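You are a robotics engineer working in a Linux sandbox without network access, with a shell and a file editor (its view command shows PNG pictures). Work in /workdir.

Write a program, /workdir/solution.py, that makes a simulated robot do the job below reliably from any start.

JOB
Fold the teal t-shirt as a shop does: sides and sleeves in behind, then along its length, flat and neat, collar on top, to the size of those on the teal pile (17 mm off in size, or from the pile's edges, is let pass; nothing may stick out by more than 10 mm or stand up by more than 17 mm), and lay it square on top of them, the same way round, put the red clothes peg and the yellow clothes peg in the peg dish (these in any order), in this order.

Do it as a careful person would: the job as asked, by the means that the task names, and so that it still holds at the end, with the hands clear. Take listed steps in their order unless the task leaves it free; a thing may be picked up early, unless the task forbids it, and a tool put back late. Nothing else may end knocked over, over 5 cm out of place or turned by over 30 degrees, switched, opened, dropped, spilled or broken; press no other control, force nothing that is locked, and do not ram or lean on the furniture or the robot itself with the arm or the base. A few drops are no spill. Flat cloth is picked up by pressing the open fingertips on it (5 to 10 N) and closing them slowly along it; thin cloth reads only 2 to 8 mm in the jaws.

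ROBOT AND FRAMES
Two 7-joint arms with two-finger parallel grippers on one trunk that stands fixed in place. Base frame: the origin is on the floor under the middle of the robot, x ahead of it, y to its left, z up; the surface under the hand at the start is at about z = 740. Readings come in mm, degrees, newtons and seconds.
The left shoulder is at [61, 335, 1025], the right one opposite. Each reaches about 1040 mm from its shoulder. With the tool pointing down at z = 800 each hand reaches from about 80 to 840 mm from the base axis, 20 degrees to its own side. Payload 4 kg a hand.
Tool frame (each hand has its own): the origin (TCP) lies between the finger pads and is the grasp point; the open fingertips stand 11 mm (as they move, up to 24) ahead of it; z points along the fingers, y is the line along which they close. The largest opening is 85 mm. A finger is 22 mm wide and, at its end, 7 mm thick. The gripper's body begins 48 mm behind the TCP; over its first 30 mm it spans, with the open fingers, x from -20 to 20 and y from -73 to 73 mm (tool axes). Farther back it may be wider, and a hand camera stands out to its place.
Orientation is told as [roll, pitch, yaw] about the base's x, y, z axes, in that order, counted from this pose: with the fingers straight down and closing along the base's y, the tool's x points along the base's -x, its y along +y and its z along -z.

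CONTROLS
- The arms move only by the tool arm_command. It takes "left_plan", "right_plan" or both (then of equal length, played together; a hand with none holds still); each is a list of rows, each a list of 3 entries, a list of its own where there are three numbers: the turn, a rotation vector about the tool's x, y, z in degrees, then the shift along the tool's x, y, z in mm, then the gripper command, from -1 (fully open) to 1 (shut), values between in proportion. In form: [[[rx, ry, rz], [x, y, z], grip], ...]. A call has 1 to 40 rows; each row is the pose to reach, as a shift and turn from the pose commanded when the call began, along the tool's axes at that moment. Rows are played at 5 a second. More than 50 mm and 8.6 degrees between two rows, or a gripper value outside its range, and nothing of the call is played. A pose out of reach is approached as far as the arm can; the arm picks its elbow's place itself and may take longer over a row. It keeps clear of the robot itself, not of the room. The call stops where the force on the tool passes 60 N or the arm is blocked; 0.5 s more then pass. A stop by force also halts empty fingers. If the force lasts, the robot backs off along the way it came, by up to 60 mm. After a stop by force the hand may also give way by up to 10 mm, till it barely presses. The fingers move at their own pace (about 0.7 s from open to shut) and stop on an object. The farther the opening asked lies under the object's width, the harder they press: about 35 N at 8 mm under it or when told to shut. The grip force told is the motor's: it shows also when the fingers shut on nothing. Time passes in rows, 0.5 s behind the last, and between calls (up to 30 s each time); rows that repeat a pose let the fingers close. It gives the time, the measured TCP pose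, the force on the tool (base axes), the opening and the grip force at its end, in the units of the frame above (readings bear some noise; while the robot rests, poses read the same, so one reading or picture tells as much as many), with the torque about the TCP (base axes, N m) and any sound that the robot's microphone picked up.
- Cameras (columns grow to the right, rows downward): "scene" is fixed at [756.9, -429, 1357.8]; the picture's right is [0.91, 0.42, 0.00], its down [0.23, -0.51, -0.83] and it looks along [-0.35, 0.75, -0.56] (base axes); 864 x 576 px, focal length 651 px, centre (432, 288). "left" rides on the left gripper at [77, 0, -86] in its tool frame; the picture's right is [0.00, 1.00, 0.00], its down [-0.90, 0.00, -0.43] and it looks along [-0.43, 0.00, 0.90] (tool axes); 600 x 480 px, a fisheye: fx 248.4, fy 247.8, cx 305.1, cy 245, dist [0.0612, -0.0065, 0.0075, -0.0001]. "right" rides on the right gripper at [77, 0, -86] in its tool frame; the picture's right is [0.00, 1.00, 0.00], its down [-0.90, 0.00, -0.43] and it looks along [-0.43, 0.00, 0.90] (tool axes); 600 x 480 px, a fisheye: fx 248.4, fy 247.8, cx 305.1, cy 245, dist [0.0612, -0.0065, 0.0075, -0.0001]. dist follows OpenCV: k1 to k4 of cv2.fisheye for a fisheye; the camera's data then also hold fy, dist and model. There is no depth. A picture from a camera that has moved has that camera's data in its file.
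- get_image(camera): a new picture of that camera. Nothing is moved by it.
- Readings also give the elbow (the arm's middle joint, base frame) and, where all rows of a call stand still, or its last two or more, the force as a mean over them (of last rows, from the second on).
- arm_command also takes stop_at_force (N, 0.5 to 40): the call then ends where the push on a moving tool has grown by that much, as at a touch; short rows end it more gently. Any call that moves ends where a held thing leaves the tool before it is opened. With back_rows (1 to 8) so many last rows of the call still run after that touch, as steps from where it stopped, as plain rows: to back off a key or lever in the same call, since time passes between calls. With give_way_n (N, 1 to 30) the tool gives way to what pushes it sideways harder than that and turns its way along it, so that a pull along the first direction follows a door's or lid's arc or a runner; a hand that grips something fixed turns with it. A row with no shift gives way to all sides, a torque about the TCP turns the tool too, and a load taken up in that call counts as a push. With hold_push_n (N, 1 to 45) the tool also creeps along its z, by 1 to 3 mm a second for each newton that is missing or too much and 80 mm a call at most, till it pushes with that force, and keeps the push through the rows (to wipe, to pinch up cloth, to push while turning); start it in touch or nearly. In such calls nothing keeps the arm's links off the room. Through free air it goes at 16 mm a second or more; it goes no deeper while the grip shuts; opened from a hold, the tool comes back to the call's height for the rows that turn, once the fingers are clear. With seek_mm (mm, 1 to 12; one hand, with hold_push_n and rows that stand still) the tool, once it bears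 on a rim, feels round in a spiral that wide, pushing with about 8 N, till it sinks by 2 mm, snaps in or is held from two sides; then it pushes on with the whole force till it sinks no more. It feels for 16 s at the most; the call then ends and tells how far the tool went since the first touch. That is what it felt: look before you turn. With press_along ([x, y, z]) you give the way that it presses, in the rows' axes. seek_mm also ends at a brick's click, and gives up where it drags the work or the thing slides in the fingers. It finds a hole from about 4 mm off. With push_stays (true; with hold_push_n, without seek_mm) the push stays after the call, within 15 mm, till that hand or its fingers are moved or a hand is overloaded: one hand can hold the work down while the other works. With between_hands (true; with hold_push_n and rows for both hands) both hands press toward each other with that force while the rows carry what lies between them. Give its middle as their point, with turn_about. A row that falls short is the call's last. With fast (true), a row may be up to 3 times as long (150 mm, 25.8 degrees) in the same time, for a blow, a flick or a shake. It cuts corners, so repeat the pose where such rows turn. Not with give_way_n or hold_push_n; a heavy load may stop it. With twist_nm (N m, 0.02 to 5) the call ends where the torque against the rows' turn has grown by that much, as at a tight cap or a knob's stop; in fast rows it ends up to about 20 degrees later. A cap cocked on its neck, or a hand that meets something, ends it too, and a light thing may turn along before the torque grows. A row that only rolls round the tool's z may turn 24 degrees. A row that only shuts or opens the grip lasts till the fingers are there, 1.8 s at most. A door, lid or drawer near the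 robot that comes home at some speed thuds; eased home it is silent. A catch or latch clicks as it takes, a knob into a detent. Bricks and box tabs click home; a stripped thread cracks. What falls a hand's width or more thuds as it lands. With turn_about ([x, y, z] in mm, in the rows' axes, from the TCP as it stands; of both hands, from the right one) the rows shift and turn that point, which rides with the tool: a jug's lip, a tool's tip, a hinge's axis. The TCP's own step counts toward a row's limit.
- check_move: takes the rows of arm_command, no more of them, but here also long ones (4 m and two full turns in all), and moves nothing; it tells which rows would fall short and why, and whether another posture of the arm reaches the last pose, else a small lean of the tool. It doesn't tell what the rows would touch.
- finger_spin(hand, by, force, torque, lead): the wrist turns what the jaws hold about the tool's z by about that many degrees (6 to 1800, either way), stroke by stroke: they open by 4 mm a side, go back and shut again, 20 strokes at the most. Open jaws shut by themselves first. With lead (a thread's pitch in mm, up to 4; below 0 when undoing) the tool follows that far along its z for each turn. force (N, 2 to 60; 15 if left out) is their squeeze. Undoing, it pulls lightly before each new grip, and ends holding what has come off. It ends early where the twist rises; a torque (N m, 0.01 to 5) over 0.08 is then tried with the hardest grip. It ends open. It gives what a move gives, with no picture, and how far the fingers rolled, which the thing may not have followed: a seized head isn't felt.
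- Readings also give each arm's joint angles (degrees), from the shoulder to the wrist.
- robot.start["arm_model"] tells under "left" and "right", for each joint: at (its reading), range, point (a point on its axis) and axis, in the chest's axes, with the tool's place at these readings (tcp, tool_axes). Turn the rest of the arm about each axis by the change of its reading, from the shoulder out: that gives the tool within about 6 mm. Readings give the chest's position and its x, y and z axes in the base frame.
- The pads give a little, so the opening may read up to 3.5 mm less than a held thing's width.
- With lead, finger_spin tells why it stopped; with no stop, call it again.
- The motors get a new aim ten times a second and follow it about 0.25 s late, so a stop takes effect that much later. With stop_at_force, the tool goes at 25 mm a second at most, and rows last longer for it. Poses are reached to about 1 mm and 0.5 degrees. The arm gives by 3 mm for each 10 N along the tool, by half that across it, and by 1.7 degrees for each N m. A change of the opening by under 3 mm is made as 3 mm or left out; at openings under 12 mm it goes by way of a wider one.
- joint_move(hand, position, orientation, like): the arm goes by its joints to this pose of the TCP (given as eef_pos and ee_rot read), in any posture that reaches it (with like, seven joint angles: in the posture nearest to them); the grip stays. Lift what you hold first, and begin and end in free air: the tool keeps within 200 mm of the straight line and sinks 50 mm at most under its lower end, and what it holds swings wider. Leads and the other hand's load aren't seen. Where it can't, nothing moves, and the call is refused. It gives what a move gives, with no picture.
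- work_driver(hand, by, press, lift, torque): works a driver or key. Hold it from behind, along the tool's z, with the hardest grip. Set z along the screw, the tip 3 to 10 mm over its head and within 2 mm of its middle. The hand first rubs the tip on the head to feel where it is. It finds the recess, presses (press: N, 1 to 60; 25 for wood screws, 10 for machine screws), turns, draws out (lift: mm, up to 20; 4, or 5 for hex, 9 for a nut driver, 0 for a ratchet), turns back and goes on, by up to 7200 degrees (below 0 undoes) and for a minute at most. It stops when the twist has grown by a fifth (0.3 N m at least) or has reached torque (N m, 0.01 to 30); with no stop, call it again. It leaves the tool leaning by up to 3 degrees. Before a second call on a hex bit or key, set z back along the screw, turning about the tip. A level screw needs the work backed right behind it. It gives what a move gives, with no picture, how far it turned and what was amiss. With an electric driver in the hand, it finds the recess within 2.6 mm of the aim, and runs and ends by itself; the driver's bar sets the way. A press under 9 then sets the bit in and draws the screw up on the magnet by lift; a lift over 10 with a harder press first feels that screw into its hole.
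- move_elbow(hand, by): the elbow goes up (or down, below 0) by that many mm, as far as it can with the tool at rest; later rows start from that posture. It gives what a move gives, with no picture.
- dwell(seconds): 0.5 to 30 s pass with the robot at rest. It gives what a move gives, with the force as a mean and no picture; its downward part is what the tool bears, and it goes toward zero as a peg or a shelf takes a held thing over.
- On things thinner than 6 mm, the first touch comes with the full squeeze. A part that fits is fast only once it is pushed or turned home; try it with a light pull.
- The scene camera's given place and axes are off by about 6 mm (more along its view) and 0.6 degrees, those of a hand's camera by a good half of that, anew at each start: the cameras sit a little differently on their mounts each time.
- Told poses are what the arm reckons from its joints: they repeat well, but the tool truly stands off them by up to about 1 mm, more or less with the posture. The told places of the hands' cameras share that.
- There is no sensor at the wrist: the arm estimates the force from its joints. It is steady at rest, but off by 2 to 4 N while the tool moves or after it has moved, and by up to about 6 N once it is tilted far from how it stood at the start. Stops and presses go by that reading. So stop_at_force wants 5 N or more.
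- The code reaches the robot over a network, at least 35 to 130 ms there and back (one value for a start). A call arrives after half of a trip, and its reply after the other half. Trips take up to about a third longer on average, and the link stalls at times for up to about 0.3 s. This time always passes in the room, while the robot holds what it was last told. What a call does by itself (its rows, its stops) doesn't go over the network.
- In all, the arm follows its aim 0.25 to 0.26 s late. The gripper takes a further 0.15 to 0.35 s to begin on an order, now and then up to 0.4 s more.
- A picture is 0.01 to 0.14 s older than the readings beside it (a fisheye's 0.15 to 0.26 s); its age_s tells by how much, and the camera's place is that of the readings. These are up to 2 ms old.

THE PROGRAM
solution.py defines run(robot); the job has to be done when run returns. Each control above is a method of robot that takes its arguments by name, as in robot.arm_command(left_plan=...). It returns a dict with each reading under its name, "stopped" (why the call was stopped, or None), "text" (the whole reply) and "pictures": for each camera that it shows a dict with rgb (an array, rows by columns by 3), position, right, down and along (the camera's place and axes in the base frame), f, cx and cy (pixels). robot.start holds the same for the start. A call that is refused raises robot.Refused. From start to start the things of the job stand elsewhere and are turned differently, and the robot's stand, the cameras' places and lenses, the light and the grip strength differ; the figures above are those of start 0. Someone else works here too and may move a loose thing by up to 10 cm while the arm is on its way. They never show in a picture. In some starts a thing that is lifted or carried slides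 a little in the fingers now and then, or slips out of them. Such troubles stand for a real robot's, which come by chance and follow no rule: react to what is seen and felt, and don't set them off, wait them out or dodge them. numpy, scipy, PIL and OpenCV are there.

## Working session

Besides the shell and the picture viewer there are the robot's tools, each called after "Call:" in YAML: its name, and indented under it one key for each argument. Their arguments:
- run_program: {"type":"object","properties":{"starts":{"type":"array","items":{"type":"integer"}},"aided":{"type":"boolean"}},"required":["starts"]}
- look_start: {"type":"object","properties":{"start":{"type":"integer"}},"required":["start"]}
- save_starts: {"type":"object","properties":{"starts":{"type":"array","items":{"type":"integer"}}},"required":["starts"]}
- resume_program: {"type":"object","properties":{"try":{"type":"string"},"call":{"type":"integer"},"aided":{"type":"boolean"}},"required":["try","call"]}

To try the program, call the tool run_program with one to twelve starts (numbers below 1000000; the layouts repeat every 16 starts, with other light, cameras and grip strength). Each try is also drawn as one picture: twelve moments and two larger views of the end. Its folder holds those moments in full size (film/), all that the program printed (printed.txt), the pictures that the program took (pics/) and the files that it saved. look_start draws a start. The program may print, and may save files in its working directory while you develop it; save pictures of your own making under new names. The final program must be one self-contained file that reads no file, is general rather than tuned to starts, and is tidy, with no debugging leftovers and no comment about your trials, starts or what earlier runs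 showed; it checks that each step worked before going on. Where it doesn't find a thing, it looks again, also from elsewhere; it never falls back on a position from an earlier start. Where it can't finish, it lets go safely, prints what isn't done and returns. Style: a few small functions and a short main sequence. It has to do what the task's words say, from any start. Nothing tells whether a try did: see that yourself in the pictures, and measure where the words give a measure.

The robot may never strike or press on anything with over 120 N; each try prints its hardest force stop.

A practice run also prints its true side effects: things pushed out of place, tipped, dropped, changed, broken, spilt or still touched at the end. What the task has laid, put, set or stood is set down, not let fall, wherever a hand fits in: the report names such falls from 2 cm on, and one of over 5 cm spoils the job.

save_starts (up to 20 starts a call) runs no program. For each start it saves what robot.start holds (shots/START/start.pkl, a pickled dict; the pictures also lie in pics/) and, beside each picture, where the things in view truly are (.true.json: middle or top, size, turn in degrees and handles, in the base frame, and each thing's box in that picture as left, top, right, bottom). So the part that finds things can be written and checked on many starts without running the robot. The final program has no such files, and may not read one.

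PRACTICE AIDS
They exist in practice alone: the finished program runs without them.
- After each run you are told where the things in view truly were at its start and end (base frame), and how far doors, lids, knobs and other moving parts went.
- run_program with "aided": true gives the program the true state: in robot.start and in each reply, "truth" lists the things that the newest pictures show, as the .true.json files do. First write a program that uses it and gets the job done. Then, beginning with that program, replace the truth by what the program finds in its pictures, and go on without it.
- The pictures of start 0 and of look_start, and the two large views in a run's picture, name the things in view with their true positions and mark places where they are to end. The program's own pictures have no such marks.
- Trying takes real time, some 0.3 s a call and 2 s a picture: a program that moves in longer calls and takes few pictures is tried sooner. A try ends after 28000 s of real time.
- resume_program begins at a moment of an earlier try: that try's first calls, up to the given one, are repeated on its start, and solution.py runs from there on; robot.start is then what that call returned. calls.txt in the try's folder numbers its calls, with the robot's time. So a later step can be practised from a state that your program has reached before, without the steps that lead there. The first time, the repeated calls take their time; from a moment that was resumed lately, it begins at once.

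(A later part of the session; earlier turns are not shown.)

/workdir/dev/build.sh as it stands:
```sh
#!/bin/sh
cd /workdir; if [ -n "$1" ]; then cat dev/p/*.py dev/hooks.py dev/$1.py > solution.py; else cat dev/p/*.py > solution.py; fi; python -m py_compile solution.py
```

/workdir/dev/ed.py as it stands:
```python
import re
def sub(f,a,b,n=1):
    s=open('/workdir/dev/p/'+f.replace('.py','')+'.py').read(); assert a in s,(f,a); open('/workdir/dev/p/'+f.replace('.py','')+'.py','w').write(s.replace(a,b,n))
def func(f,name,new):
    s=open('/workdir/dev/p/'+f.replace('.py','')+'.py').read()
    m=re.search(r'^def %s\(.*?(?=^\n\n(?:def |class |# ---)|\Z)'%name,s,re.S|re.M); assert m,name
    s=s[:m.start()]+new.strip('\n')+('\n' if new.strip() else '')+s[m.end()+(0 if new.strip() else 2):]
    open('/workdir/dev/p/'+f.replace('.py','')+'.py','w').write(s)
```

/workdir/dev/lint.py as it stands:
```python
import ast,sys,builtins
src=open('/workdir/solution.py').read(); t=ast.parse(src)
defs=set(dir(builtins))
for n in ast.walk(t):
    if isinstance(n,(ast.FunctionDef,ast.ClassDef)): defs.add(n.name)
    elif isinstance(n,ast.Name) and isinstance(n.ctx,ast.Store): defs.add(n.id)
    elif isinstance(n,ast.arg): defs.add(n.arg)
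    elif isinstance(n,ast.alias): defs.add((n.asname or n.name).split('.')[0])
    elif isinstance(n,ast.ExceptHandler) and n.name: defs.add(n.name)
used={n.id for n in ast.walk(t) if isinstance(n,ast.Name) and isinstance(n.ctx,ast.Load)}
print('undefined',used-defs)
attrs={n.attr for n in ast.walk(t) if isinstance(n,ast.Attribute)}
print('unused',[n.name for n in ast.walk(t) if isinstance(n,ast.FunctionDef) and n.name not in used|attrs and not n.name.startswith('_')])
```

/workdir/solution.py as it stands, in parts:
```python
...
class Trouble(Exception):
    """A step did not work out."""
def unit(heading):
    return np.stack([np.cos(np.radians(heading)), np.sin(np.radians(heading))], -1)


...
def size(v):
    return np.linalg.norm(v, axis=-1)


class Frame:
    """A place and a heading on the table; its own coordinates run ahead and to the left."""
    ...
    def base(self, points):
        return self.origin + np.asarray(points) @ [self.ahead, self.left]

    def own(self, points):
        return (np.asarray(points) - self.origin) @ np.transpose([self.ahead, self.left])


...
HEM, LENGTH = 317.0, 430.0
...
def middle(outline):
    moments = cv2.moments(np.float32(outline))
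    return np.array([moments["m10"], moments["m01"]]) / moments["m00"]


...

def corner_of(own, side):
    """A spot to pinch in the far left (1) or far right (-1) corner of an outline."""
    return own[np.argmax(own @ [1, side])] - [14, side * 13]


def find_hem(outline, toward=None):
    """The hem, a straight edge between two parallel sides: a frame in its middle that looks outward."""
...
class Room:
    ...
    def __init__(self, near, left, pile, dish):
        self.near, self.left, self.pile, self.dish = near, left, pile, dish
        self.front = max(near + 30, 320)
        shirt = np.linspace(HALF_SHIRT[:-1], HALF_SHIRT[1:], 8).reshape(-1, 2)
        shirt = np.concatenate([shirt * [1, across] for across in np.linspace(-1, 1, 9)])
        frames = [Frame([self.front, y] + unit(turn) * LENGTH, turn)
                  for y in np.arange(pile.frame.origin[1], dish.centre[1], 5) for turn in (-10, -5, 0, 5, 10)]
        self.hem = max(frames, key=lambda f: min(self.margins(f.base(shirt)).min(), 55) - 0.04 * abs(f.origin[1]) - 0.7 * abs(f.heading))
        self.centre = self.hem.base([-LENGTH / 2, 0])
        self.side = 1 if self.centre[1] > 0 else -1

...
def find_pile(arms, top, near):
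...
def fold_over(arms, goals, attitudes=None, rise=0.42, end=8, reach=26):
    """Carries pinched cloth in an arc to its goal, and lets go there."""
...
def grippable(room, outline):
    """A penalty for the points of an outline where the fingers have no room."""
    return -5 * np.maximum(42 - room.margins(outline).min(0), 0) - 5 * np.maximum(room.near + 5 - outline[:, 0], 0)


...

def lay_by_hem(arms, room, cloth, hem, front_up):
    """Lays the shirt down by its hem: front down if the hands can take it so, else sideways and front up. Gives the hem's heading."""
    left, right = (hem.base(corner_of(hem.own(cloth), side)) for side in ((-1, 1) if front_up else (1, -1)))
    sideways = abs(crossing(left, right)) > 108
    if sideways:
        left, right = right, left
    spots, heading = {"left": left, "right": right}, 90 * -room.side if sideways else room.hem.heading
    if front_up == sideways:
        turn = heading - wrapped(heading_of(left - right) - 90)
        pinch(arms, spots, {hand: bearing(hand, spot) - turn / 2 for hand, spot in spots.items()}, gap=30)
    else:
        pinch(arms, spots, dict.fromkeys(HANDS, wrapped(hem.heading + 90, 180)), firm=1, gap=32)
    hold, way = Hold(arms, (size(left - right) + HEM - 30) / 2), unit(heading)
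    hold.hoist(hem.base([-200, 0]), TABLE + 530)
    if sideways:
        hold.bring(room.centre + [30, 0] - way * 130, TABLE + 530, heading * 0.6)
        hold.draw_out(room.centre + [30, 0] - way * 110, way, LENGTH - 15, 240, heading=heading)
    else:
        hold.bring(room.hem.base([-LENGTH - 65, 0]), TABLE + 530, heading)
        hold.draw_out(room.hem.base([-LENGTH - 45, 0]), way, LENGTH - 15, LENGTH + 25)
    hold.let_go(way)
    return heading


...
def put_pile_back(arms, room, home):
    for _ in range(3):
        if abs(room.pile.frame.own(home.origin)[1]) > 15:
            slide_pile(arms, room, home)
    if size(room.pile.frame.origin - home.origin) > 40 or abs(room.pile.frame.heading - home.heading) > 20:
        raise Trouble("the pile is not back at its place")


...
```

```bash
cd /workdir; cat dev/p/6fold* dev/p/7pegs* dev/p/8main*; cat dev/hooks.py dev/e30.py
```

```text
# ---------------------------------------------------------------- folding

def see_folds(arms, room, shirt, z):
    """The outline of the partly folded shirt, in the shirt's own frame."""
    return shirt.own(see_shirt(arms, room, shirt.base([-LENGTH / 2 + 30, 0]), z)[1])


def sleeve_spot(room, shirt, flat, side):
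    """A spot to pinch near the end of a sleeve, as far out as there is room for the fingers."""
    sleeve = flat[flat[:, 0] < -230]
    station = sleeve[side * sleeve[:, 1] > (side * sleeve[:, 1]).max() - 8, 0].mean()
    end = edges_between(flat, station - 6, station + 6)[int(side > 0)]
    spots = np.array([(station, end - side * inside) for inside in range(15, 75, 5)])
    return spots[np.argmax(np.minimum(room.margins(shirt.base(spots)).min(0), 45))]


def fold_sides(arms, room, shirt, flat):
    """Folds in each side, held at its seam and its sleeve. The strip is left narrower at the hem, which spreads again underneath."""
    for hand, other in (HANDS[::-1], HANDS):
        side = SIDE[hand]
        seam, sleeve = np.array([-45, edges_between(flat, -50, -40)[int(side > 0)] - side * 13]), sleeve_spot(room, shirt, flat, side)
        arms.rest(*HANDS)
        pinch(arms, {hand: shirt.base(seam), other: shirt.base(sleeve)}, {hand: shirt.heading - side * 15, other: shirt.heading}, firm=1, gap=28)
        fold_over(arms, {hand: shirt.base(seam * [1, -1] + [0, side * (room.pile.width - 2)]),
                         other: shirt.base(sleeve * [1, -1] + [0, side * (room.pile.width + 24)])}, reach=20)
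    return see_folds(arms, room, shirt, TABLE + 8)


def far_edge(own, across):
    """How far ahead an outline reaches at each of these places across it."""
    bands = [own[np.argsort(np.abs(own[:, 1] - b))[:24], 0] for b in across]
    return np.array([np.median(band[band > band.max() - 20]) for band in bands])


def fold_length(arms, room, shirt, own):
    """Brings the hem of the strip over to its collar; gives the outline of the pack."""
    stations = np.arange(own[:, 0].min() + 40, own[:, 0].max() - 25, 25)
    edges = edges_at(own, stations)
    strip = centred(shirt, stations, edges)
    own = strip.own(shirt.base(own))
    hem, neck = far_edge(own, [0])[0], own[:, 0].min()
    if abs(hem - neck - LENGTH) > 30 or np.abs(np.diff(edges) - room.pile.width + 10).max() > 45:
        raise Trouble("the sides did not fold in evenly")
    across = edges_between(own, hem - 25, hem - 8)[::-1] - [11, -11]
    picks = np.c_[far_edge(own, across - [12, -12]) - 15, across]
    pinch(arms, dict(zip(HANDS, strip.base(picks))),
          {hand: strip.heading - 60 * SIDE[hand] for hand in HANDS}, {hand: 33 * unit(strip.heading - 60 * SIDE[hand]) for hand in HANDS}, firm=2)
    attitudes = {hand: np.r_[180 + strip.heading - 100 * SIDE[hand], -30 * SIDE[hand] * strip.left] for hand in HANDS}
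    fold_over(arms, dict(zip(HANDS, strip.base(np.c_[[neck + 48] * 2, across]))), attitudes, rise=0.38, end=28)
    return see_folds(arms, room, shirt, TABLE + 12)


def measure_pack(room, shirt, own):
    """The folded shirt's frame, at the middle of its fold and looking away from its collar, and its width there."""
    end = crowding(own[own[:, 0] > own[:, 0].max() - 60, 0])[0]
    edges = edges_at(own, end + np.arange(-25, -175, -35))
    widths = np.diff(edges).ravel()
    if not (-22 < end - own[:, 0].min() - room.pile.length < 12 and -5 < widths.max() - room.pile.width < 25 and widths.min() > room.pile.width - 14):
        raise Trouble("the folded t-shirt is not of the pile's size")
    across = edges[0].mean() + np.linspace(-0.35, 0.35, 5) * widths[0]
    slope, middle_end = np.polyfit(across - across[2], far_edge(own, across), 1)
    return Frame(shirt.base([middle_end, across[2]]), shirt.heading - np.degrees(slope)), widths[0]


# ---------------------------------------------------------------- stacking

def slide_pile(arms, room, goal):
    """Pushes the pile sideways to a new frame, low down with both fingertips, and measures it anew."""
    pile, turn = room.pile, goal.heading - room.pile.frame.heading
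    ahead, left = Frame(pile.frame.origin, goal.heading - turn / 2).own(goal.origin)
    side, slant = np.sign(left), np.clip(ahead / abs(left), -0.6, 0.6)
    shift = Frame([0, 0], goal.heading - turn / 2).base([slant * abs(left), left])

    def pose(share, off, up, lean):
        frame = Frame(pile.frame.origin + shift * share, pile.frame.heading + turn * share)
        spot = frame.base([-slant * pile.width / 2, -side * (pile.width / 2 + off)])
        return np.r_[spot, TABLE + up + 0.55 * abs(lean @ frame.ahead), 270 + frame.heading, lean, 66, 0]

    wish = pose(0, 40, 40, 16 * side * pile.frame.left)
    lean = arms.route({arms.only("right"): [wish[PLACE]]}, {"right": wish[ATTITUDE]})["right"][0][LEAN]
    arms.travel({"right": np.r_[wish[:2], pile.top + 90]}, {"right": np.r_[wish[YAW], lean]}, 66)
    arms.play({"right": [pose(0, 40, 80, lean)]})
    if arms.play({"right": [pose(0, 40, 9, lean)]}, stop_at_force=12):
        arms.play({"right": [pose(share, 10, 9, lean) for share in np.linspace(0, 1, 5)]}, stop_at_force=30)
    arms.shift(["right"], [((0, 0, 0), 80), (np.r_[-side * 28 * goal.left, 0], 80)])
    arms.move({"right": [arms.pose["right"][PLACE] + np.r_[-side * 20 * goal.left, 130]]}, {"right": arms.pose["right"][ATTITUDE]})
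    room.pile = pile._replace(frame=find_pile(arms, pile.top, goal.origin).frame)


def beyond_reach(frame):
    """How far the far corner of the pile, were it here, lies beyond the left hand's easy reach."""
    return size(frame.base([100, 74]) - SHOULDER["left"][:2]) - 950


def bring_pile_near(arms, room, pack):
    """Slides the pile toward the folded shirt, no farther than it takes for both hands to reach over it."""
    for _ in range(3):
        pile = room.pile
        if beyond_reach(pile.frame) < 0:
            return

        def cost(goal):
            corners = rectangle(goal, pile.length, pile.width)
            cramped = max(pack.own(corners)[:, 1].max() + pile.width / 2 + 50, room.near + 15 - corners[:, 0].min(), 0)
            return size(goal.origin - pile.frame.origin) + 2 * abs(goal.heading - pile.frame.heading) + 20 * max(beyond_reach(goal) + 20, 0) + 30 * cramped

        goals = [Frame(Frame(pile.frame.origin, pile.frame.heading + turn / 2).base([slant * by, by]), pile.frame.heading + turn)
                 for by in range(25, 400, 5) for slant in (0, -0.2, -0.4) for turn in (0, 0.05 * by, 0.1 * by)]
        slide_pile(arms, room, min(goals, key=cost))


def put_pile_back(arms, room, home):
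    for _ in range(3):
        if abs(room.pile.frame.own(home.origin)[1]) > 15:
            slide_pile(arms, room, home)
    if size(room.pile.frame.origin - home.origin) > 40 or abs(room.pile.frame.heading - home.heading) > 20:
        raise Trouble("the pile is not back at its place")


def lay_on_pile(arms, room, pack, width):
    """Takes the pack by its fold, so that it hangs collar down, and draws it onto the pile over the far edge."""
    place, top = room.pile.frame, room.pile.top
    spots = {hand: pack.base([-14, SIDE[hand] * (width / 2 - 16)]) for hand in HANDS}
    pinch(arms, spots, dict.fromkeys(HANDS, pack.heading - 90), {"left": -42 * pack.left, "right": 0}, firm=4, gap=44, floor=1)

    def attitudes(frame, tip=0):
        return {"left": np.r_[90 + frame.heading, tip * frame.ahead - 42 * frame.left], "right": np.r_[90 + frame.heading, tip * frame.ahead]}

    hold = Hold(arms)
    hold.through([(pack.base([-back, 0]), TABLE + up) for back, up in ((24, 60), (54, 130), (104, 200), (134, 270), (134, 310))],
                 attitudes=attitudes(pack), pace=35)
    hold.bring(place.base([130, 0]), top + 250, place.heading, attitudes(place))
    stations = ((150, 215), (150, 175), (140, 145), (105, 135), (60, 125), (20, 105), (-20, 78), (-50, 50), (-72, 26), (-79, 12))
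    hold.through([(place.base([ahead, 0]), top + up) for ahead, up in stations], attitudes=attitudes(place, 20), pace=30)
    release(arms, dict.fromkeys(HANDS, -place.ahead), 30)


def pat_flat(arms, room):
    """Presses down the middle of the laid shirt, then its fold."""
    frame, top = room.pile.frame, room.pile.top
    attitude = np.r_[180 + frame.heading, 0, 0]
    spots = [frame.base(spot) for spot in ((25, 0), (-20, 0), (-86, 0), (-86, 58), (-86, -58))]
    arms.travel({arms.only("right"): np.r_[spots[0], top + 90]}, {"right": attitude}, 30)
    arms.play({"right": [np.r_[spot, top + up, attitude, 30, 0] for spot in spots for up in (56, 11, 11, 56)]})


def lies_square(arms, room):
    """Whether the laid shirt lies front up in the pile's middle, the same way round, with nothing of it far beyond the pile's edges."""
    pile = room.pile
    view = View(arms.look(arms.only("right"), pile.frame.origin, 340), pile.frame.origin, pile.top + 12, 220, 1.0)
    laid = pile_in(view, pile.top)
    if laid is None:
        return False
    cloth = view.cloth()[0]
    own, mark, sides = pile.frame.own(cloth), view.print_on(cloth), np.array([pile.length, pile.width])
    return (mark is not None and np.abs(pile.frame.own(middle(mark))).max() < 14 and abs(wrapped(laid.frame.heading - pile.frame.heading)) < 6
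            and all(np.abs(own).max(0) < sides / 2 + 19) and all(np.ptp(own, axis=0) < sides + 25))


def take_off_pile(arms, room):
    """Moves the shirt from the pile back to the free part of the table, unless it can be taken there."""
    pile = room.pile
    if not View(arms.look(arms.only("right"), room.centre, 420), room.centre, half=440).cloth(pile):
        pinch(arms, {"right": pile.frame.base([-60, 0])}, gap=44, floor=pile.top - TABLE + 1)
        carry(arms, {"right": [np.r_[pile.frame.origin, pile.top + up] for up in (150, 450)]})
        put_down(arms, room)


def fold_and_stack(arms, room):
    """One go at the shirt; tells whether it lies well on the pile."""
    shirt, flat = spread_shirt(arms, room)
    strip = fold_sides(arms, room, shirt, flat)
    pack, width = measure_pack(room, shirt, fold_length(arms, room, shirt, strip))
    room.pile = find_pile(arms, room.pile.top, room.pile.frame.origin)
    home = room.pile.frame
    try:
        bring_pile_near(arms, room, pack)
        lay_on_pile(arms, room, pack, width)
        pat_flat(arms, room)
        return lies_square(arms, room)
    finally:
        put_down(arms, room)
        put_pile_back(arms, room, home)


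def stack_shirt(arms, room):
    for again in range(6):
        try:
            if again:
                take_off_pile(arms, room)
            if fold_and_stack(arms, room):
                return
        except (Trouble, arms.robot.Refused):
            put_down(arms, room)
    raise Trouble("it did not come out neat")


# ---------------------------------------------------------------- the pegs

PEG_PLACES = {"red": -15, "yellow": 15}


def find_peg(arms, room, colour, near=None):
    def on_table(view):
        return next((peg for peg in view.pegs(colour) if peg.origin[0] > room.near and peg.origin[1] < room.left), None)

    return search(arms, "left", on_table, TABLE + 10, f"the {colour} peg", near)


def yaw_along(heading, spot):
    """The left hand's yaw that sets its fingers either side of something that points this way."""
    facing = bearing("left", spot)
    return 180 + facing + wrapped(heading - facing, 180)


def pick_peg(arms, room, colour):
    peg = None
    for _ in range(6):
        peg = peg or find_peg(arms, room, colour)
        spot, yaw = peg.origin, yaw_along(peg.heading, peg.origin)
        arms.travel({"left": np.r_[spot - unit(yaw - 180) * 40, TABLE + 110]}, {"left": [yaw, 0, 0]}, 85)
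        peg = min(View(arms.picture("left"), spot, TABLE + 12, 170, 1.0).pegs(colour), key=lambda seen: size(seen.origin - spot), default=None)
        if peg is None or size(peg.origin - spot) > 25:
            continue
        attitude = {"left": [yaw_along(peg.heading, peg.origin), 0, 0]}
        arms.move({"left": [np.r_[peg.origin, TABLE + 55], np.r_[peg.origin, TABLE + 24]]}, attitude, 46)
        if arms.shift(["left"], [((0, 0, -21), 46)], stop_at_force=12):
            arms.shift(["left"], [((0, 0, 0), 0)])
            arms.shift(["left"], [((0, 0, 18), 0)])
            if 9 < arms.opening("left") < 30:
                return
        arms.shift(["left"], [((0, 0, 0), 46), ((0, 0, 60), 46)])
        peg = None
    raise Trouble(f"the {colour} peg could not be picked up")


def set_peg_down(arms, spot, floor):
    """Lowers the held peg onto a spot and opens."""
    attitude = {"left": arms.pose["left"][ATTITUDE]}
    if arms.opening("left") > 6:
        arms.move({"left": [np.r_[spot, max(arms.pose["left"][Z] - 60, floor + 55)], np.r_[spot, floor + 25]]}, attitude)
    if arms.opening("left") > 6:
        arms.shift(["left"], [((0, 0, floor + 4 - arms.pose["left"][Z]), 0)], stop_at_force=9)
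    gap = arms.opening("left") + 13
    arms.shift(["left"], [((0, 0, 0), gap), ((0, 0, 70), gap)])


def clear_pegs_away(arms, room):
    """Sets aside the pegs that lie where the shirt is to be spread."""
    limit = room.centre[1] + 295
    for _ in range(6):
        pegs = {colour: find_peg(arms, room, colour) for colour in PEG_HUES}
        colour = min(pegs, key=lambda colour: pegs[colour].origin[1])
        start = pegs.pop(colour).origin
        if start[1] > limit:
            return
        spots = np.stack(np.meshgrid(room.near + np.arange(70, 400, 10), np.arange(limit + 25, room.left - 55, 10)), -1).reshape(-1, 2)
        if not len(spots):
            return
        free = np.min([room.margins(spots).min(0), size(spots - pegs.popitem()[1].origin) - 35, size(spots - SHOULDER["left"][:2]) - 230], 0)
        spot = spots[np.argmax(np.minimum(free, 75) - 0.05 * size(spots - start))]
        pick_peg(arms, room, colour)
        arms.move({"left": [np.r_[place, TABLE + 60] for place in np.linspace(arms.pose["left"][:2], spot, 3)]}, {"left": [180, 0, 0]})
        set_peg_down(arms, spot, TABLE)


def lies_in_dish(arms, room, colour):
    room.dish = find_dish(arms, room.dish.centre)
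    return View(arms.picture("left"), room.dish.centre, DISH_RIM, 200, 1.0).peg_in(room.dish, colour)


def put_peg_in_dish(arms, room, colour):
    for _ in range(4):
        pick_peg(arms, room, colour)
        room.dish = find_dish(arms, room.dish.centre)
        set_peg_down(arms, room.dish.centre + [0, PEG_PLACES[colour]], DISH_FLOOR + 2)
        if lies_in_dish(arms, room, colour):
            return
    raise Trouble(f"the {colour} peg did not get into the dish")


# ---------------------------------------------------------------- the job

def attempt(arms, room, what, step, *details):
    """Runs one step of the job; where it fails, tells what is not done and lets go safely."""
    try:
        step(arms, room, *details)
    except (Trouble, arms.robot.Refused) as trouble:
        print(f"Not done: {what} ({trouble})")
        with suppress(Trouble, arms.robot.Refused):
            put_down(arms, room)


def run(robot):
    arms = Arms(robot)
    try:
        room = survey(arms)
    except (Trouble, robot.Refused) as trouble:
        print(f"Not done: the whole job ({trouble})")
        return
    attempt(arms, room, "making room for the t-shirt", clear_pegs_away)
    attempt(arms, room, "folding the t-shirt onto the pile", stack_shirt)
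    for colour in PEG_HUES:
        attempt(arms, room, f"putting the {colour} peg in the dish", put_peg_in_dish, colour)
    with suppress(Trouble, robot.Refused):
        arms.rest(*HANDS)


# ================================================================ development hooks
import time as _time


def log(*a):
    with open("log.txt", "a") as f:
        print(*a, file=f)


def _r(v, n=0):
    return np.round(np.asarray(v, float), n).astype(int if n == 0 else float).tolist()


_send = Arms.send
def _logged_send(self, rows, **o):
    t0 = _time.time()
    ok = _send(self, rows, **o)
    r = self.reading
    for h, p in rows[-1].items():
        log("  %.1f" % r["clock"], h[0].upper(), "n%d" % len(rows), _r(p), "err %.1f" % size(tcp_of(p) - r[h + "_eef_pos"]), "w", r[h + "_grip_width"], "F", _r(r[h + "_force"]), "j", _r(r[h + "_joint angles"]), "real %.0f" % (_time.time() - t0))
    for line in r["text"].split("\n"):
        if line.strip() and not line.startswith(("clock", "left_", "right_", "chest", "stops so far")) and "joints allow" not in line:
            log("     >", line[:260])
    if not ok:
        log("     !! NOT ARRIVED", r["stopped"])
    return ok
Arms.send = _logged_send


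TRUTH, CALLS = {}, [0]
class _Spy:
    def __init__(self, robot):
        self._robot = robot
    def __getattr__(self, name):
        if name in ("arm_command", "joint_move"):
            CALLS[0] += 1
        if name == "joint_move":
            log("## joint_move")
        return getattr(self._robot, name)
    def get_image(self, camera):
        CALLS[0] += 1
        r = self._robot.get_image(camera=camera)
        for t in r.get("truth") or []:
            if t["name"] == "teal t-shirt":
                TRUTH["shirt"] = {k: _r(t[k]) if k != "lies_open" else t[k] for k in ("own_corners", "neck", "top_z", "corners") if k in t}
                TRUTH["raw"] = t
        return r

_SHOTS = []
def _save():
    view, marks, label = _SHOTS[-1]
    im = np.uint8(np.clip(view.rgb * 225, 0, 255))[..., ::-1].copy()
    px = lambda p: np.int32(np.round((np.asarray(p) - view.corner) / view.cell))
    for kind, p, colour in marks:
        if kind == "line":
            cv2.polylines(im, [px(p)], True, colour, 1)
        else:
            cv2.circle(im, tuple(px(p).tolist()), 4, colour, 2)
    im = im.transpose(1, 0, 2)[::-1, ::-1].copy()
    cv2.putText(im, label, (im.shape[1] // 7, im.shape[0] // 6), 0, 0.55, (255, 0, 255), 2)
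    cv2.imwrite("dbg_%02d.png" % len(_SHOTS), im)

def _mark(kind, p, colour):
    if _SHOTS:
        _SHOTS[-1][1].append((kind, p, colour)); _save()

def _shot(view, label):
    del view.teal
    view.teal = None
    if _SHOTS:
        _SHOTS[-1] = None
    _SHOTS.append((view, [], label)); _save()

def _wrap(name, after=None, before=None):
    if name not in globals():
        return
    f = globals()[name]
    def g(*a, **k):
        if before:
            before(*a, **k)
        try:
            r = f(*a, **k)
        except Trouble as e:
            log("## TROUBLE in", name, e)
            raise
        if after:
            after(r, *a, **k)
        return r
    globals()[name] = g

def _keep(name, arms, a):
    import pickle
    plain = lambda v: ("F", v.origin, v.heading) if isinstance(v, Frame) else v
    room = arms.room
    if room and name in ("spread_shirt", "fold_sides", "fold_length", "lay_on_pile", "put_peg_in_dish", "lay_by_hem"):
        pickle.dump(dict(pose=arms.pose, cam=arms.camera_offset, room=(room.near, room.left, plain(room.pile.frame), tuple(room.pile[1:]), tuple(room.dish)), hem=plain(room.hem),
                         args=[plain(v) for v in a[1:]]), open("state_%03d_%s.pkl" % (CALLS[0], name), "wb"))

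def _restore(robot, state):
    arms = Arms(_Spy(robot))
    arms.pose, arms.camera_offset = state["pose"], state["cam"]
    full = lambda v: Frame(v[1], v[2]) if isinstance(v, tuple) and len(v) == 3 and isinstance(v[0], str) else v
    near, left, frame, rest, dish = state["room"]
    arms.room = Room(near, left, Pile(full(frame), *rest), Dish(*dish))
    arms.room.hem = full(state["hem"])
    return arms, arms.room, [full(v) for v in state["args"]]

def _step(name):
    _wrap(name, before=lambda arms, *a, **k: (log("##", name, "t=%.0f" % arms.reading["clock"], "call", CALLS[0], _time.strftime("%H:%M")), _keep(name, arms, a)))

import copy as _copy
_cloth = View.cloth
def _logged_cloth(self, pile=None):
    r = _cloth(self, pile)
    if pile:
        _shot(_copy.copy(self), "%d" % (len(_SHOTS) + 1))
        log("## dbg", len(_SHOTS), "call", CALLS[0]); log("   truth", TRUTH.get("shirt"))
        if r:
            _mark("line", r[0], (0, 255, 255))
    return r
View.cloth = _logged_cloth
_wrap("pinch", before=lambda arms, spots, *a, **k: [_mark("dot", p, (255, 0, 0) if h == "left" else (0, 0, 255)) for h, p in spots.items()])
_wrap("fold_over", before=lambda arms, goals, *a, **k: [_mark("dot", p, (0, 200, 0)) for h, p in goals.items()])
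_wrap("find_hem", after=lambda r, *a: r and (log("## hem", _r(r.origin), _r(r.heading)), _mark("line", r.base([(0, HEM / 2), (0, -HEM / 2)]), (255, 0, 255))))
def _flat_info(r, cloth, hem):
    own = hem.own(cloth); length = -own[:, 0].min()
    log("## flat", bool(r), "length", _r(length), "body", _r(edges_at(own, (-50, -130, -210))), "neck", _r(edges_between(own, -length, 14 - length)), "chest", _r(edges_between(own, -350, -270)))
_wrap("flat_shirt", after=_flat_info)
_wrap("survey", after=lambda m, arms: log("## room near", _r(m.near), "left", _r(m.left), "pile", _r([*m.pile.frame.origin, m.pile.frame.heading, *m.pile[1:]], 1), "dish", _r([*m.dish.centre, m.dish.radius]), "hem", _r([*m.hem.origin, m.hem.heading]), "cam", _r(arms.camera_offset["right"], 1)))
for _n in ("take_both_ends", "take_new_tip", "lay_by_tips", "lay_by_hem", "put_down", "pick_peg", "spread_shirt", "fold_sides", "fold_length", "lay_on_pile", "slide_pile", "put_peg_in_dish"):
    _step(_n)
_wrap("carry")

def _folds_info(own, arms, room, shirt, z):
    lo, hi = own[:, 0].min(), own[:, 0].max()
    log("## folds a", _r([lo, hi]), "edges", _r([edges_between(own, a - 5, a + 5) for a in np.linspace(lo + 30, hi - 15, 6)]))
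    if "raw" in TRUTH:
        log("##   true", {k: _r(shirt.own(np.array(TRUTH["raw"][k])[..., :2])) for k in ("own_corners", "neck")}, "top", TRUTH["raw"]["top_z"])
_wrap("see_folds", after=_folds_info)

def _on_pile(arms, room):
    pile = room.pile
    view = View(arms.look(arms.only("right"), pile.frame.origin, 340), pile.frame.origin, pile.top + 12, 200, 1.0)
    cloths = view.cloth()
    mark = view.print_on(cloths[0])
    own = pile.frame.own(cloths[0])
    log("## on pile a", _r([own[:, 0].min(), own[:, 0].max()]), "edges", _r([edges_between(own, a - 5, a + 5) for a in (-95, -50, 0, 50, 90)]), "print", None if mark is None else _r(pile.frame.own(middle(mark))))
    if "raw" in TRUTH:
        log("##   true", {k: _r(pile.frame.own(np.array(TRUTH["raw"][k])[..., :2])) for k in ("corners", "own_corners", "neck") if k in TRUTH["raw"]}, "top", TRUTH["raw"]["top_z"])
    _shot(view, "pile"); _mark("line", rectangle(pile.frame, pile.length, pile.width), (0, 0, 255))

def _top(arms, label):
    arms.robot.get_image(camera="scene")
    log("## top", label, TRUTH.get("raw", {}).get("top_z"), "centre", TRUTH.get("raw", {}).get("centre"), "call", CALLS[0])

def _side_view(arms, frame, label, off=210):
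    hand = arms.only("left")
    spot, att = frame.base([0, off]), np.r_[90 + frame.heading, -68 * frame.left]
    arms.travel({hand: np.r_[spot, 900]}, {hand: att}, 85)
    arms.play({hand: [np.r_[spot, 775, att, 85, 0]]})
    pic = arms.robot.get_image(camera=hand)["pictures"][hand]
    a, z = np.meshgrid(np.arange(150, -150, -0.4) * -1, np.arange(880, 760, -0.4))
    pts = np.concatenate([frame.base(np.stack([-a, 0 * a], -1)), z[..., None]], -1)
    im = cv2.remap(pic["rgb"], pixels(pic, pts).astype(np.float32), None, cv2.INTER_CUBIC)[..., ::-1].copy()
    for h in (802, 820, 840):
        im[int((880 - h) / 0.4), ::6] = (0, 0, 255)
    cv2.imwrite("side_%s.png" % label, im)
    log("## side", label, TRUTH.get("raw", {}).get("top_z"), "centre", TRUTH.get("raw", {}).get("centre"), "call", CALLS[0])
    arms.play({hand: [np.r_[spot, 900, att, 85, 0]]})

_wrap("feel_top", after=lambda r, arms, spot, top: log("## felt", _r(r, 1), "seen", _r(top, 1)))
_wrap("measure_pack", after=lambda r, *a: log("## pack", _r([*r[0].origin, r[0].heading, r[1]], 1)))
_wrap("slide_pile", after=lambda r, arms, room, goal: log("## slid", _r([*room.pile.frame.origin, room.pile.frame.heading]), "goal", _r([*goal.origin, goal.heading])))
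_wrap("lies_in_dish", after=lambda r, arms, room, colour: log("## in dish", colour, r))
_wrap("put_pile_back"); _wrap("fold_and_stack"); _step("take_off_pile"); _step("pat_flat")
def _laid(r, arms, room):
    pile = room.pile
    view = View(arms.picture("right"), pile.frame.origin, pile.top + 12, 200, 1.0)
    own = pile.frame.own(view.cloth()[0]); laid = pile_in(view, pile.top)
    mark = view.print_on(view.cloth()[0])
    log("## on pile", r, "print", None if mark is None else _r(pile.frame.own(middle(mark))), "b", _r([own[:, 1].min(), own[:, 1].max()]), "turn", laid and _r(laid.frame.heading - pile.frame.heading, 1), "a", _r([own[:, 0].min(), own[:, 0].max()]), "edges", _r(edges_at(own, (-95, -50, 0, 50, 90))), "pile", _r([*pile.frame.origin, pile.frame.heading, pile.length, pile.width]))
    if "raw" in TRUTH:
        log("##   true", {k: _r(pile.frame.own(np.array(TRUTH["raw"][k])[..., :2])) for k in ("corners", "own_corners", "neck") if k in TRUTH["raw"]}, "top", TRUTH["raw"]["top_z"])
    _shot(view, "pile"); _mark("line", rectangle(pile.frame, pile.length, pile.width), (0, 0, 255))
_wrap("lies_square", after=_laid)

def _pack_info(r, room, shirt, own):
    pack = r[0]; o = pack.own(shirt.base(own)); st = np.arange(-25, -190, -32)
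    log("##   pack own a", _r([o[:, 0].min(), o[:, 0].max()]), "edges", _r(edges_at(o, st)), "fold skew vs shirt", _r(pack.heading - shirt.heading, 1))
    if "raw" in TRUTH:
        log("##   true", {k: _r(pack.own(np.array(TRUTH["raw"][k])[..., :2])) for k in ("own_corners", "neck")})
_wrap("measure_pack", after=_pack_info)

def _layout(robot):
    L = {0: [601.0, -22.0], 1: [646.0, -252.0], 2: [566.0, 77.0], 3: [543.0, -102.0], 4: [549.0, -172.0], 5: [416.0, 34.0], 6: [503.0, -181.0], 7: [392.0, 24.0], 8: [532.0, -43.0], 9: [614.0, -313.0], 10: [579.0, -41.0], 11: [425.0, -211.0], 12: [581.0, -142.0], 13: [448.0, -93.0], 14: [531.0, -285.0], 15: [557.0, -162.0]}
    c = [t["centre"][:2] for t in robot.start["truth"] if t["name"] == "teal t-shirt"][0]
    return min(L, key=lambda k: size(np.array(L[k]) - c))

_real_run = run
_wrap("pat_flat", before=lambda arms, room: _top(arms, "before pat"))
_step("smooth_hem")

def run(robot):
    global lies_square
    n, goes, check = [0], [0], lies_square
    force = _layout(robot) in (2, 5, 7, 3)
    def counted(arms, room):
        good = check(arms, room)
        goes[0] += 1
        return goes[0] > 1 or (good and not force)
    lies_square = counted
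    def limit(*a, **k):
        n[0] += 1
        if n[0] > 19:
            raise SystemExit
    _wrap("find_hem", after=limit)
    try:
        _real_run(_Spy(robot))
    except SystemExit:
        log("## gave up")
    log("## end", _time.strftime("%H:%M"))
```

```bash
cd /workdir; cp -r dev/p dev/p_047; grep -n "corner_of" dev/p/*; python - <<'E'
exec(open('dev/ed.py').read())
sub('6fold','''    """Folds in each side, held at its seam and its sleeve. The strip is left narrower at the hem, which spreads again underneath."""''','''    """Folds in each side, held at its seam and at its sleeve; gives the outline of the strip."""''')
sub('6fold','''        fold_over(arms, {hand: shirt.base(seam * [1, -1] + [0, side * (room.pile.width - 2)]),
                         other: shirt.base(sleeve * [1, -1] + [0, side * (room.pile.width + 24)])}, reach=20)''','''        mirrored = np.array([seam, sleeve]) * [1, -1] + [0, side * (room.pile.width + 7)]
        fold_over(arms, dict(zip((hand, other), shirt.base(mirrored))), reach=20)''')
sub('6fold','''-5 < widths.max() - room.pile.width < 25 and widths.min() > room.pile.width - 14''','''-13 < widths.max() - room.pile.width < 22 and widths.min() > room.pile.width - 19''')
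sub('6fold','''np.abs(pile.frame.own(middle(mark))).max() < 14''','''np.abs(pile.frame.own(middle(mark))).max() < 16''')
sub('6fold','''all(np.ptp(own, axis=0) < sides + 25)''','''all(np.ptp(own, axis=0) < sides + 23)''')
sub('6fold','''    room.pile = find_pile(arms, room.pile.top, room.pile.frame.origin)
    home = room.pile.frame
''','''    find_pile_again(arms, room)
''')
sub('6fold','''        put_pile_back(arms, room, home)
''','''        put_pile_back(arms, room)
''')
func('6fold','put_pile_back','''def put_pile_back(arms, room):
    for _ in range(3):
        if abs(room.pile.frame.own(room.home.origin)[1]) > 15:
            slide_pile(arms, room, room.home)
    if size(room.pile.frame.origin - room.home.origin) > 40 or abs(room.pile.frame.heading - room.home.heading) > 20:
        raise Trouble("the pile is not back at its place")
''')
sub('6fold','''def slide_pile(arms, room, goal):''','''def find_pile_again(arms, room):
    """Measures the pile anew; if someone has moved it, that is its place from now on."""
    before = room.pile.frame.origin
    room.pile = find_pile(arms, room.pile.top, before)
    if size(room.pile.frame.origin - before) > 35:
        room.home = room.pile.frame


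def slide_pile(arms, room, goal):''')
sub('3room','''        self.front = max(near + 30, 320)
''','''        self.home = pile.frame
''')
sub('3room','''Frame([self.front, y] + unit(turn) * LENGTH, turn)''','''Frame([max(near + 30, 320), y] + unit(turn) * LENGTH, turn)''')
sub('6fold','for again in range(6):','for again in range(8):')
sub('2see','''def corner_of(own, side):
    """A spot to pinch in the far left (1) or far right (-1) corner of an outline."""
    return own[np.argmax(own @ [1, side])] - [14, side * 13]


''','')
sub('5spread','''def lay_by_hem(arms, room, cloth, hem, front_up):''','''def hem_corner(room, cloth, hem, side):
    """A spot to pinch in the hem's left (1) or right (-1) corner, or as near to it as the fingers have room."""
    spots = hem.base(hem.own(cloth) - [14, side * 13])
    return spots[np.argmax(hem.own(spots) @ [1, side] + grippable(room, spots))]


def lay_by_hem(arms, room, cloth, hem, front_up):''')
sub('5spread','''(hem.base(corner_of(hem.own(cloth), side)) for side''','''(hem_corner(room, cloth, hem, side) for side''')
E
grep -n "\.front\b" dev/p/* dev/hooks.py; sh dev/build.sh; python dev/lint.py; diff -r dev/p_047 dev/p; wc -l solution.py
```

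```text
dev/p/2see.py:202:def corner_of(own, side):
dev/p/5spread.py:61:    left, right = (hem.base(corner_of(hem.own(cloth), side)) for side in ((-1, 1) if front_up else (1, -1)))
undefined set()
unused []
diff -r dev/p_047/2see.py dev/p/2see.py
202,206d201
< def corner_of(own, side):
<     """A spot to pinch in the far left (1) or far right (-1) corner of an outline."""
<     return own[np.argmax(own @ [1, side])] - [14, side * 13]
< 
< 
diff -r dev/p_047/3room.py dev/p/3room.py
10c10
<         self.front = max(near + 30, 320)
---
>         self.home = pile.frame
13c13
<         frames = [Frame([self.front, y] + unit(turn) * LENGTH, turn)
---
>         frames = [Frame([max(near + 30, 320), y] + unit(turn) * LENGTH, turn)
diff -r dev/p_047/5spread.py dev/p/5spread.py
58a59,64
> def hem_corner(room, cloth, hem, side):
>     """A spot to pinch in the hem's left (1) or right (-1) corner, or as near to it as the fingers have room."""
>     spots = hem.base(hem.own(cloth) - [14, side * 13])
>     return spots[np.argmax(hem.own(spots) @ [1, side] + grippable(room, spots))]
> 
> 
61c67
<     left, right = (hem.base(corner_of(hem.own(cloth), side)) for side in ((-1, 1) if front_up else (1, -1)))
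---
>     left, right = (hem_corner(room, cloth, hem, side) for side in ((-1, 1) if front_up else (1, -1)))
diff -r dev/p_047/6fold.py dev/p/6fold.py
20c20
<     """Folds in each side, held at its seam and its sleeve. The strip is left narrower at the hem, which spreads again underneath."""
---
>     """Folds in each side, held at its seam and at its sleeve; gives the outline of the strip."""
26,27c26,27
<         fold_over(arms, {hand: shirt.base(seam * [1, -1] + [0, side * (room.pile.width - 2)]),
<                          other: shirt.base(sleeve * [1, -1] + [0, side * (room.pile.width + 24)])}, reach=20)
---
>         mirrored = np.array([seam, sleeve]) * [1, -1] + [0, side * (room.pile.width + 7)]
>         fold_over(arms, dict(zip((hand, other), shirt.base(mirrored))), reach=20)
60c60
<     if not (-22 < end - own[:, 0].min() - room.pile.length < 12 and -5 < widths.max() - room.pile.width < 25 and widths.min() > room.pile.width - 14):
---
>     if not (-22 < end - own[:, 0].min() - room.pile.length < 12 and -13 < widths.max() - room.pile.width < 22 and widths.min() > room.pile.width - 19):
68a69,76
> def find_pile_again(arms, room):
>     """Measures the pile anew; if someone has moved it, that is its place from now on."""
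>     before = room.pile.frame.origin
>     room.pile = find_pile(arms, room.pile.top, before)
>     if size(room.pile.frame.origin - before) > 35:
>         room.home = room.pile.frame
> 
> 
114c122
< def put_pile_back(arms, room, home):
---
> def put_pile_back(arms, room):
116,118c124,126
<         if abs(room.pile.frame.own(home.origin)[1]) > 15:
<             slide_pile(arms, room, home)
<     if size(room.pile.frame.origin - home.origin) > 40 or abs(room.pile.frame.heading - home.heading) > 20:
---
>         if abs(room.pile.frame.own(room.home.origin)[1]) > 15:
>             slide_pile(arms, room, room.home)
>     if size(room.pile.frame.origin - room.home.origin) > 40 or abs(room.pile.frame.heading - room.home.heading) > 20:
158,159c166,167
<     return (mark is not None and np.abs(pile.frame.own(middle(mark))).max() < 14 and abs(wrapped(laid.frame.heading - pile.frame.heading)) < 6
<             and all(np.abs(own).max(0) < sides / 2 + 19) and all(np.ptp(own, axis=0) < sides + 25))
---
>     return (mark is not None and np.abs(pile.frame.own(middle(mark))).max() < 16 and abs(wrapped(laid.frame.heading - pile.frame.heading)) < 6
>             and all(np.abs(own).max(0) < sides / 2 + 19) and all(np.ptp(own, axis=0) < sides + 23))
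176,177c184
<     room.pile = find_pile(arms, room.pile.top, room.pile.frame.origin)
<     home = room.pile.frame
---
>     find_pile_again(arms, room)
185c192
<         put_pile_back(arms, room, home)
---
>         put_pile_back(arms, room)
189c196
<     for again in range(6):
---
>     for again in range(8):
1127 solution.py
```

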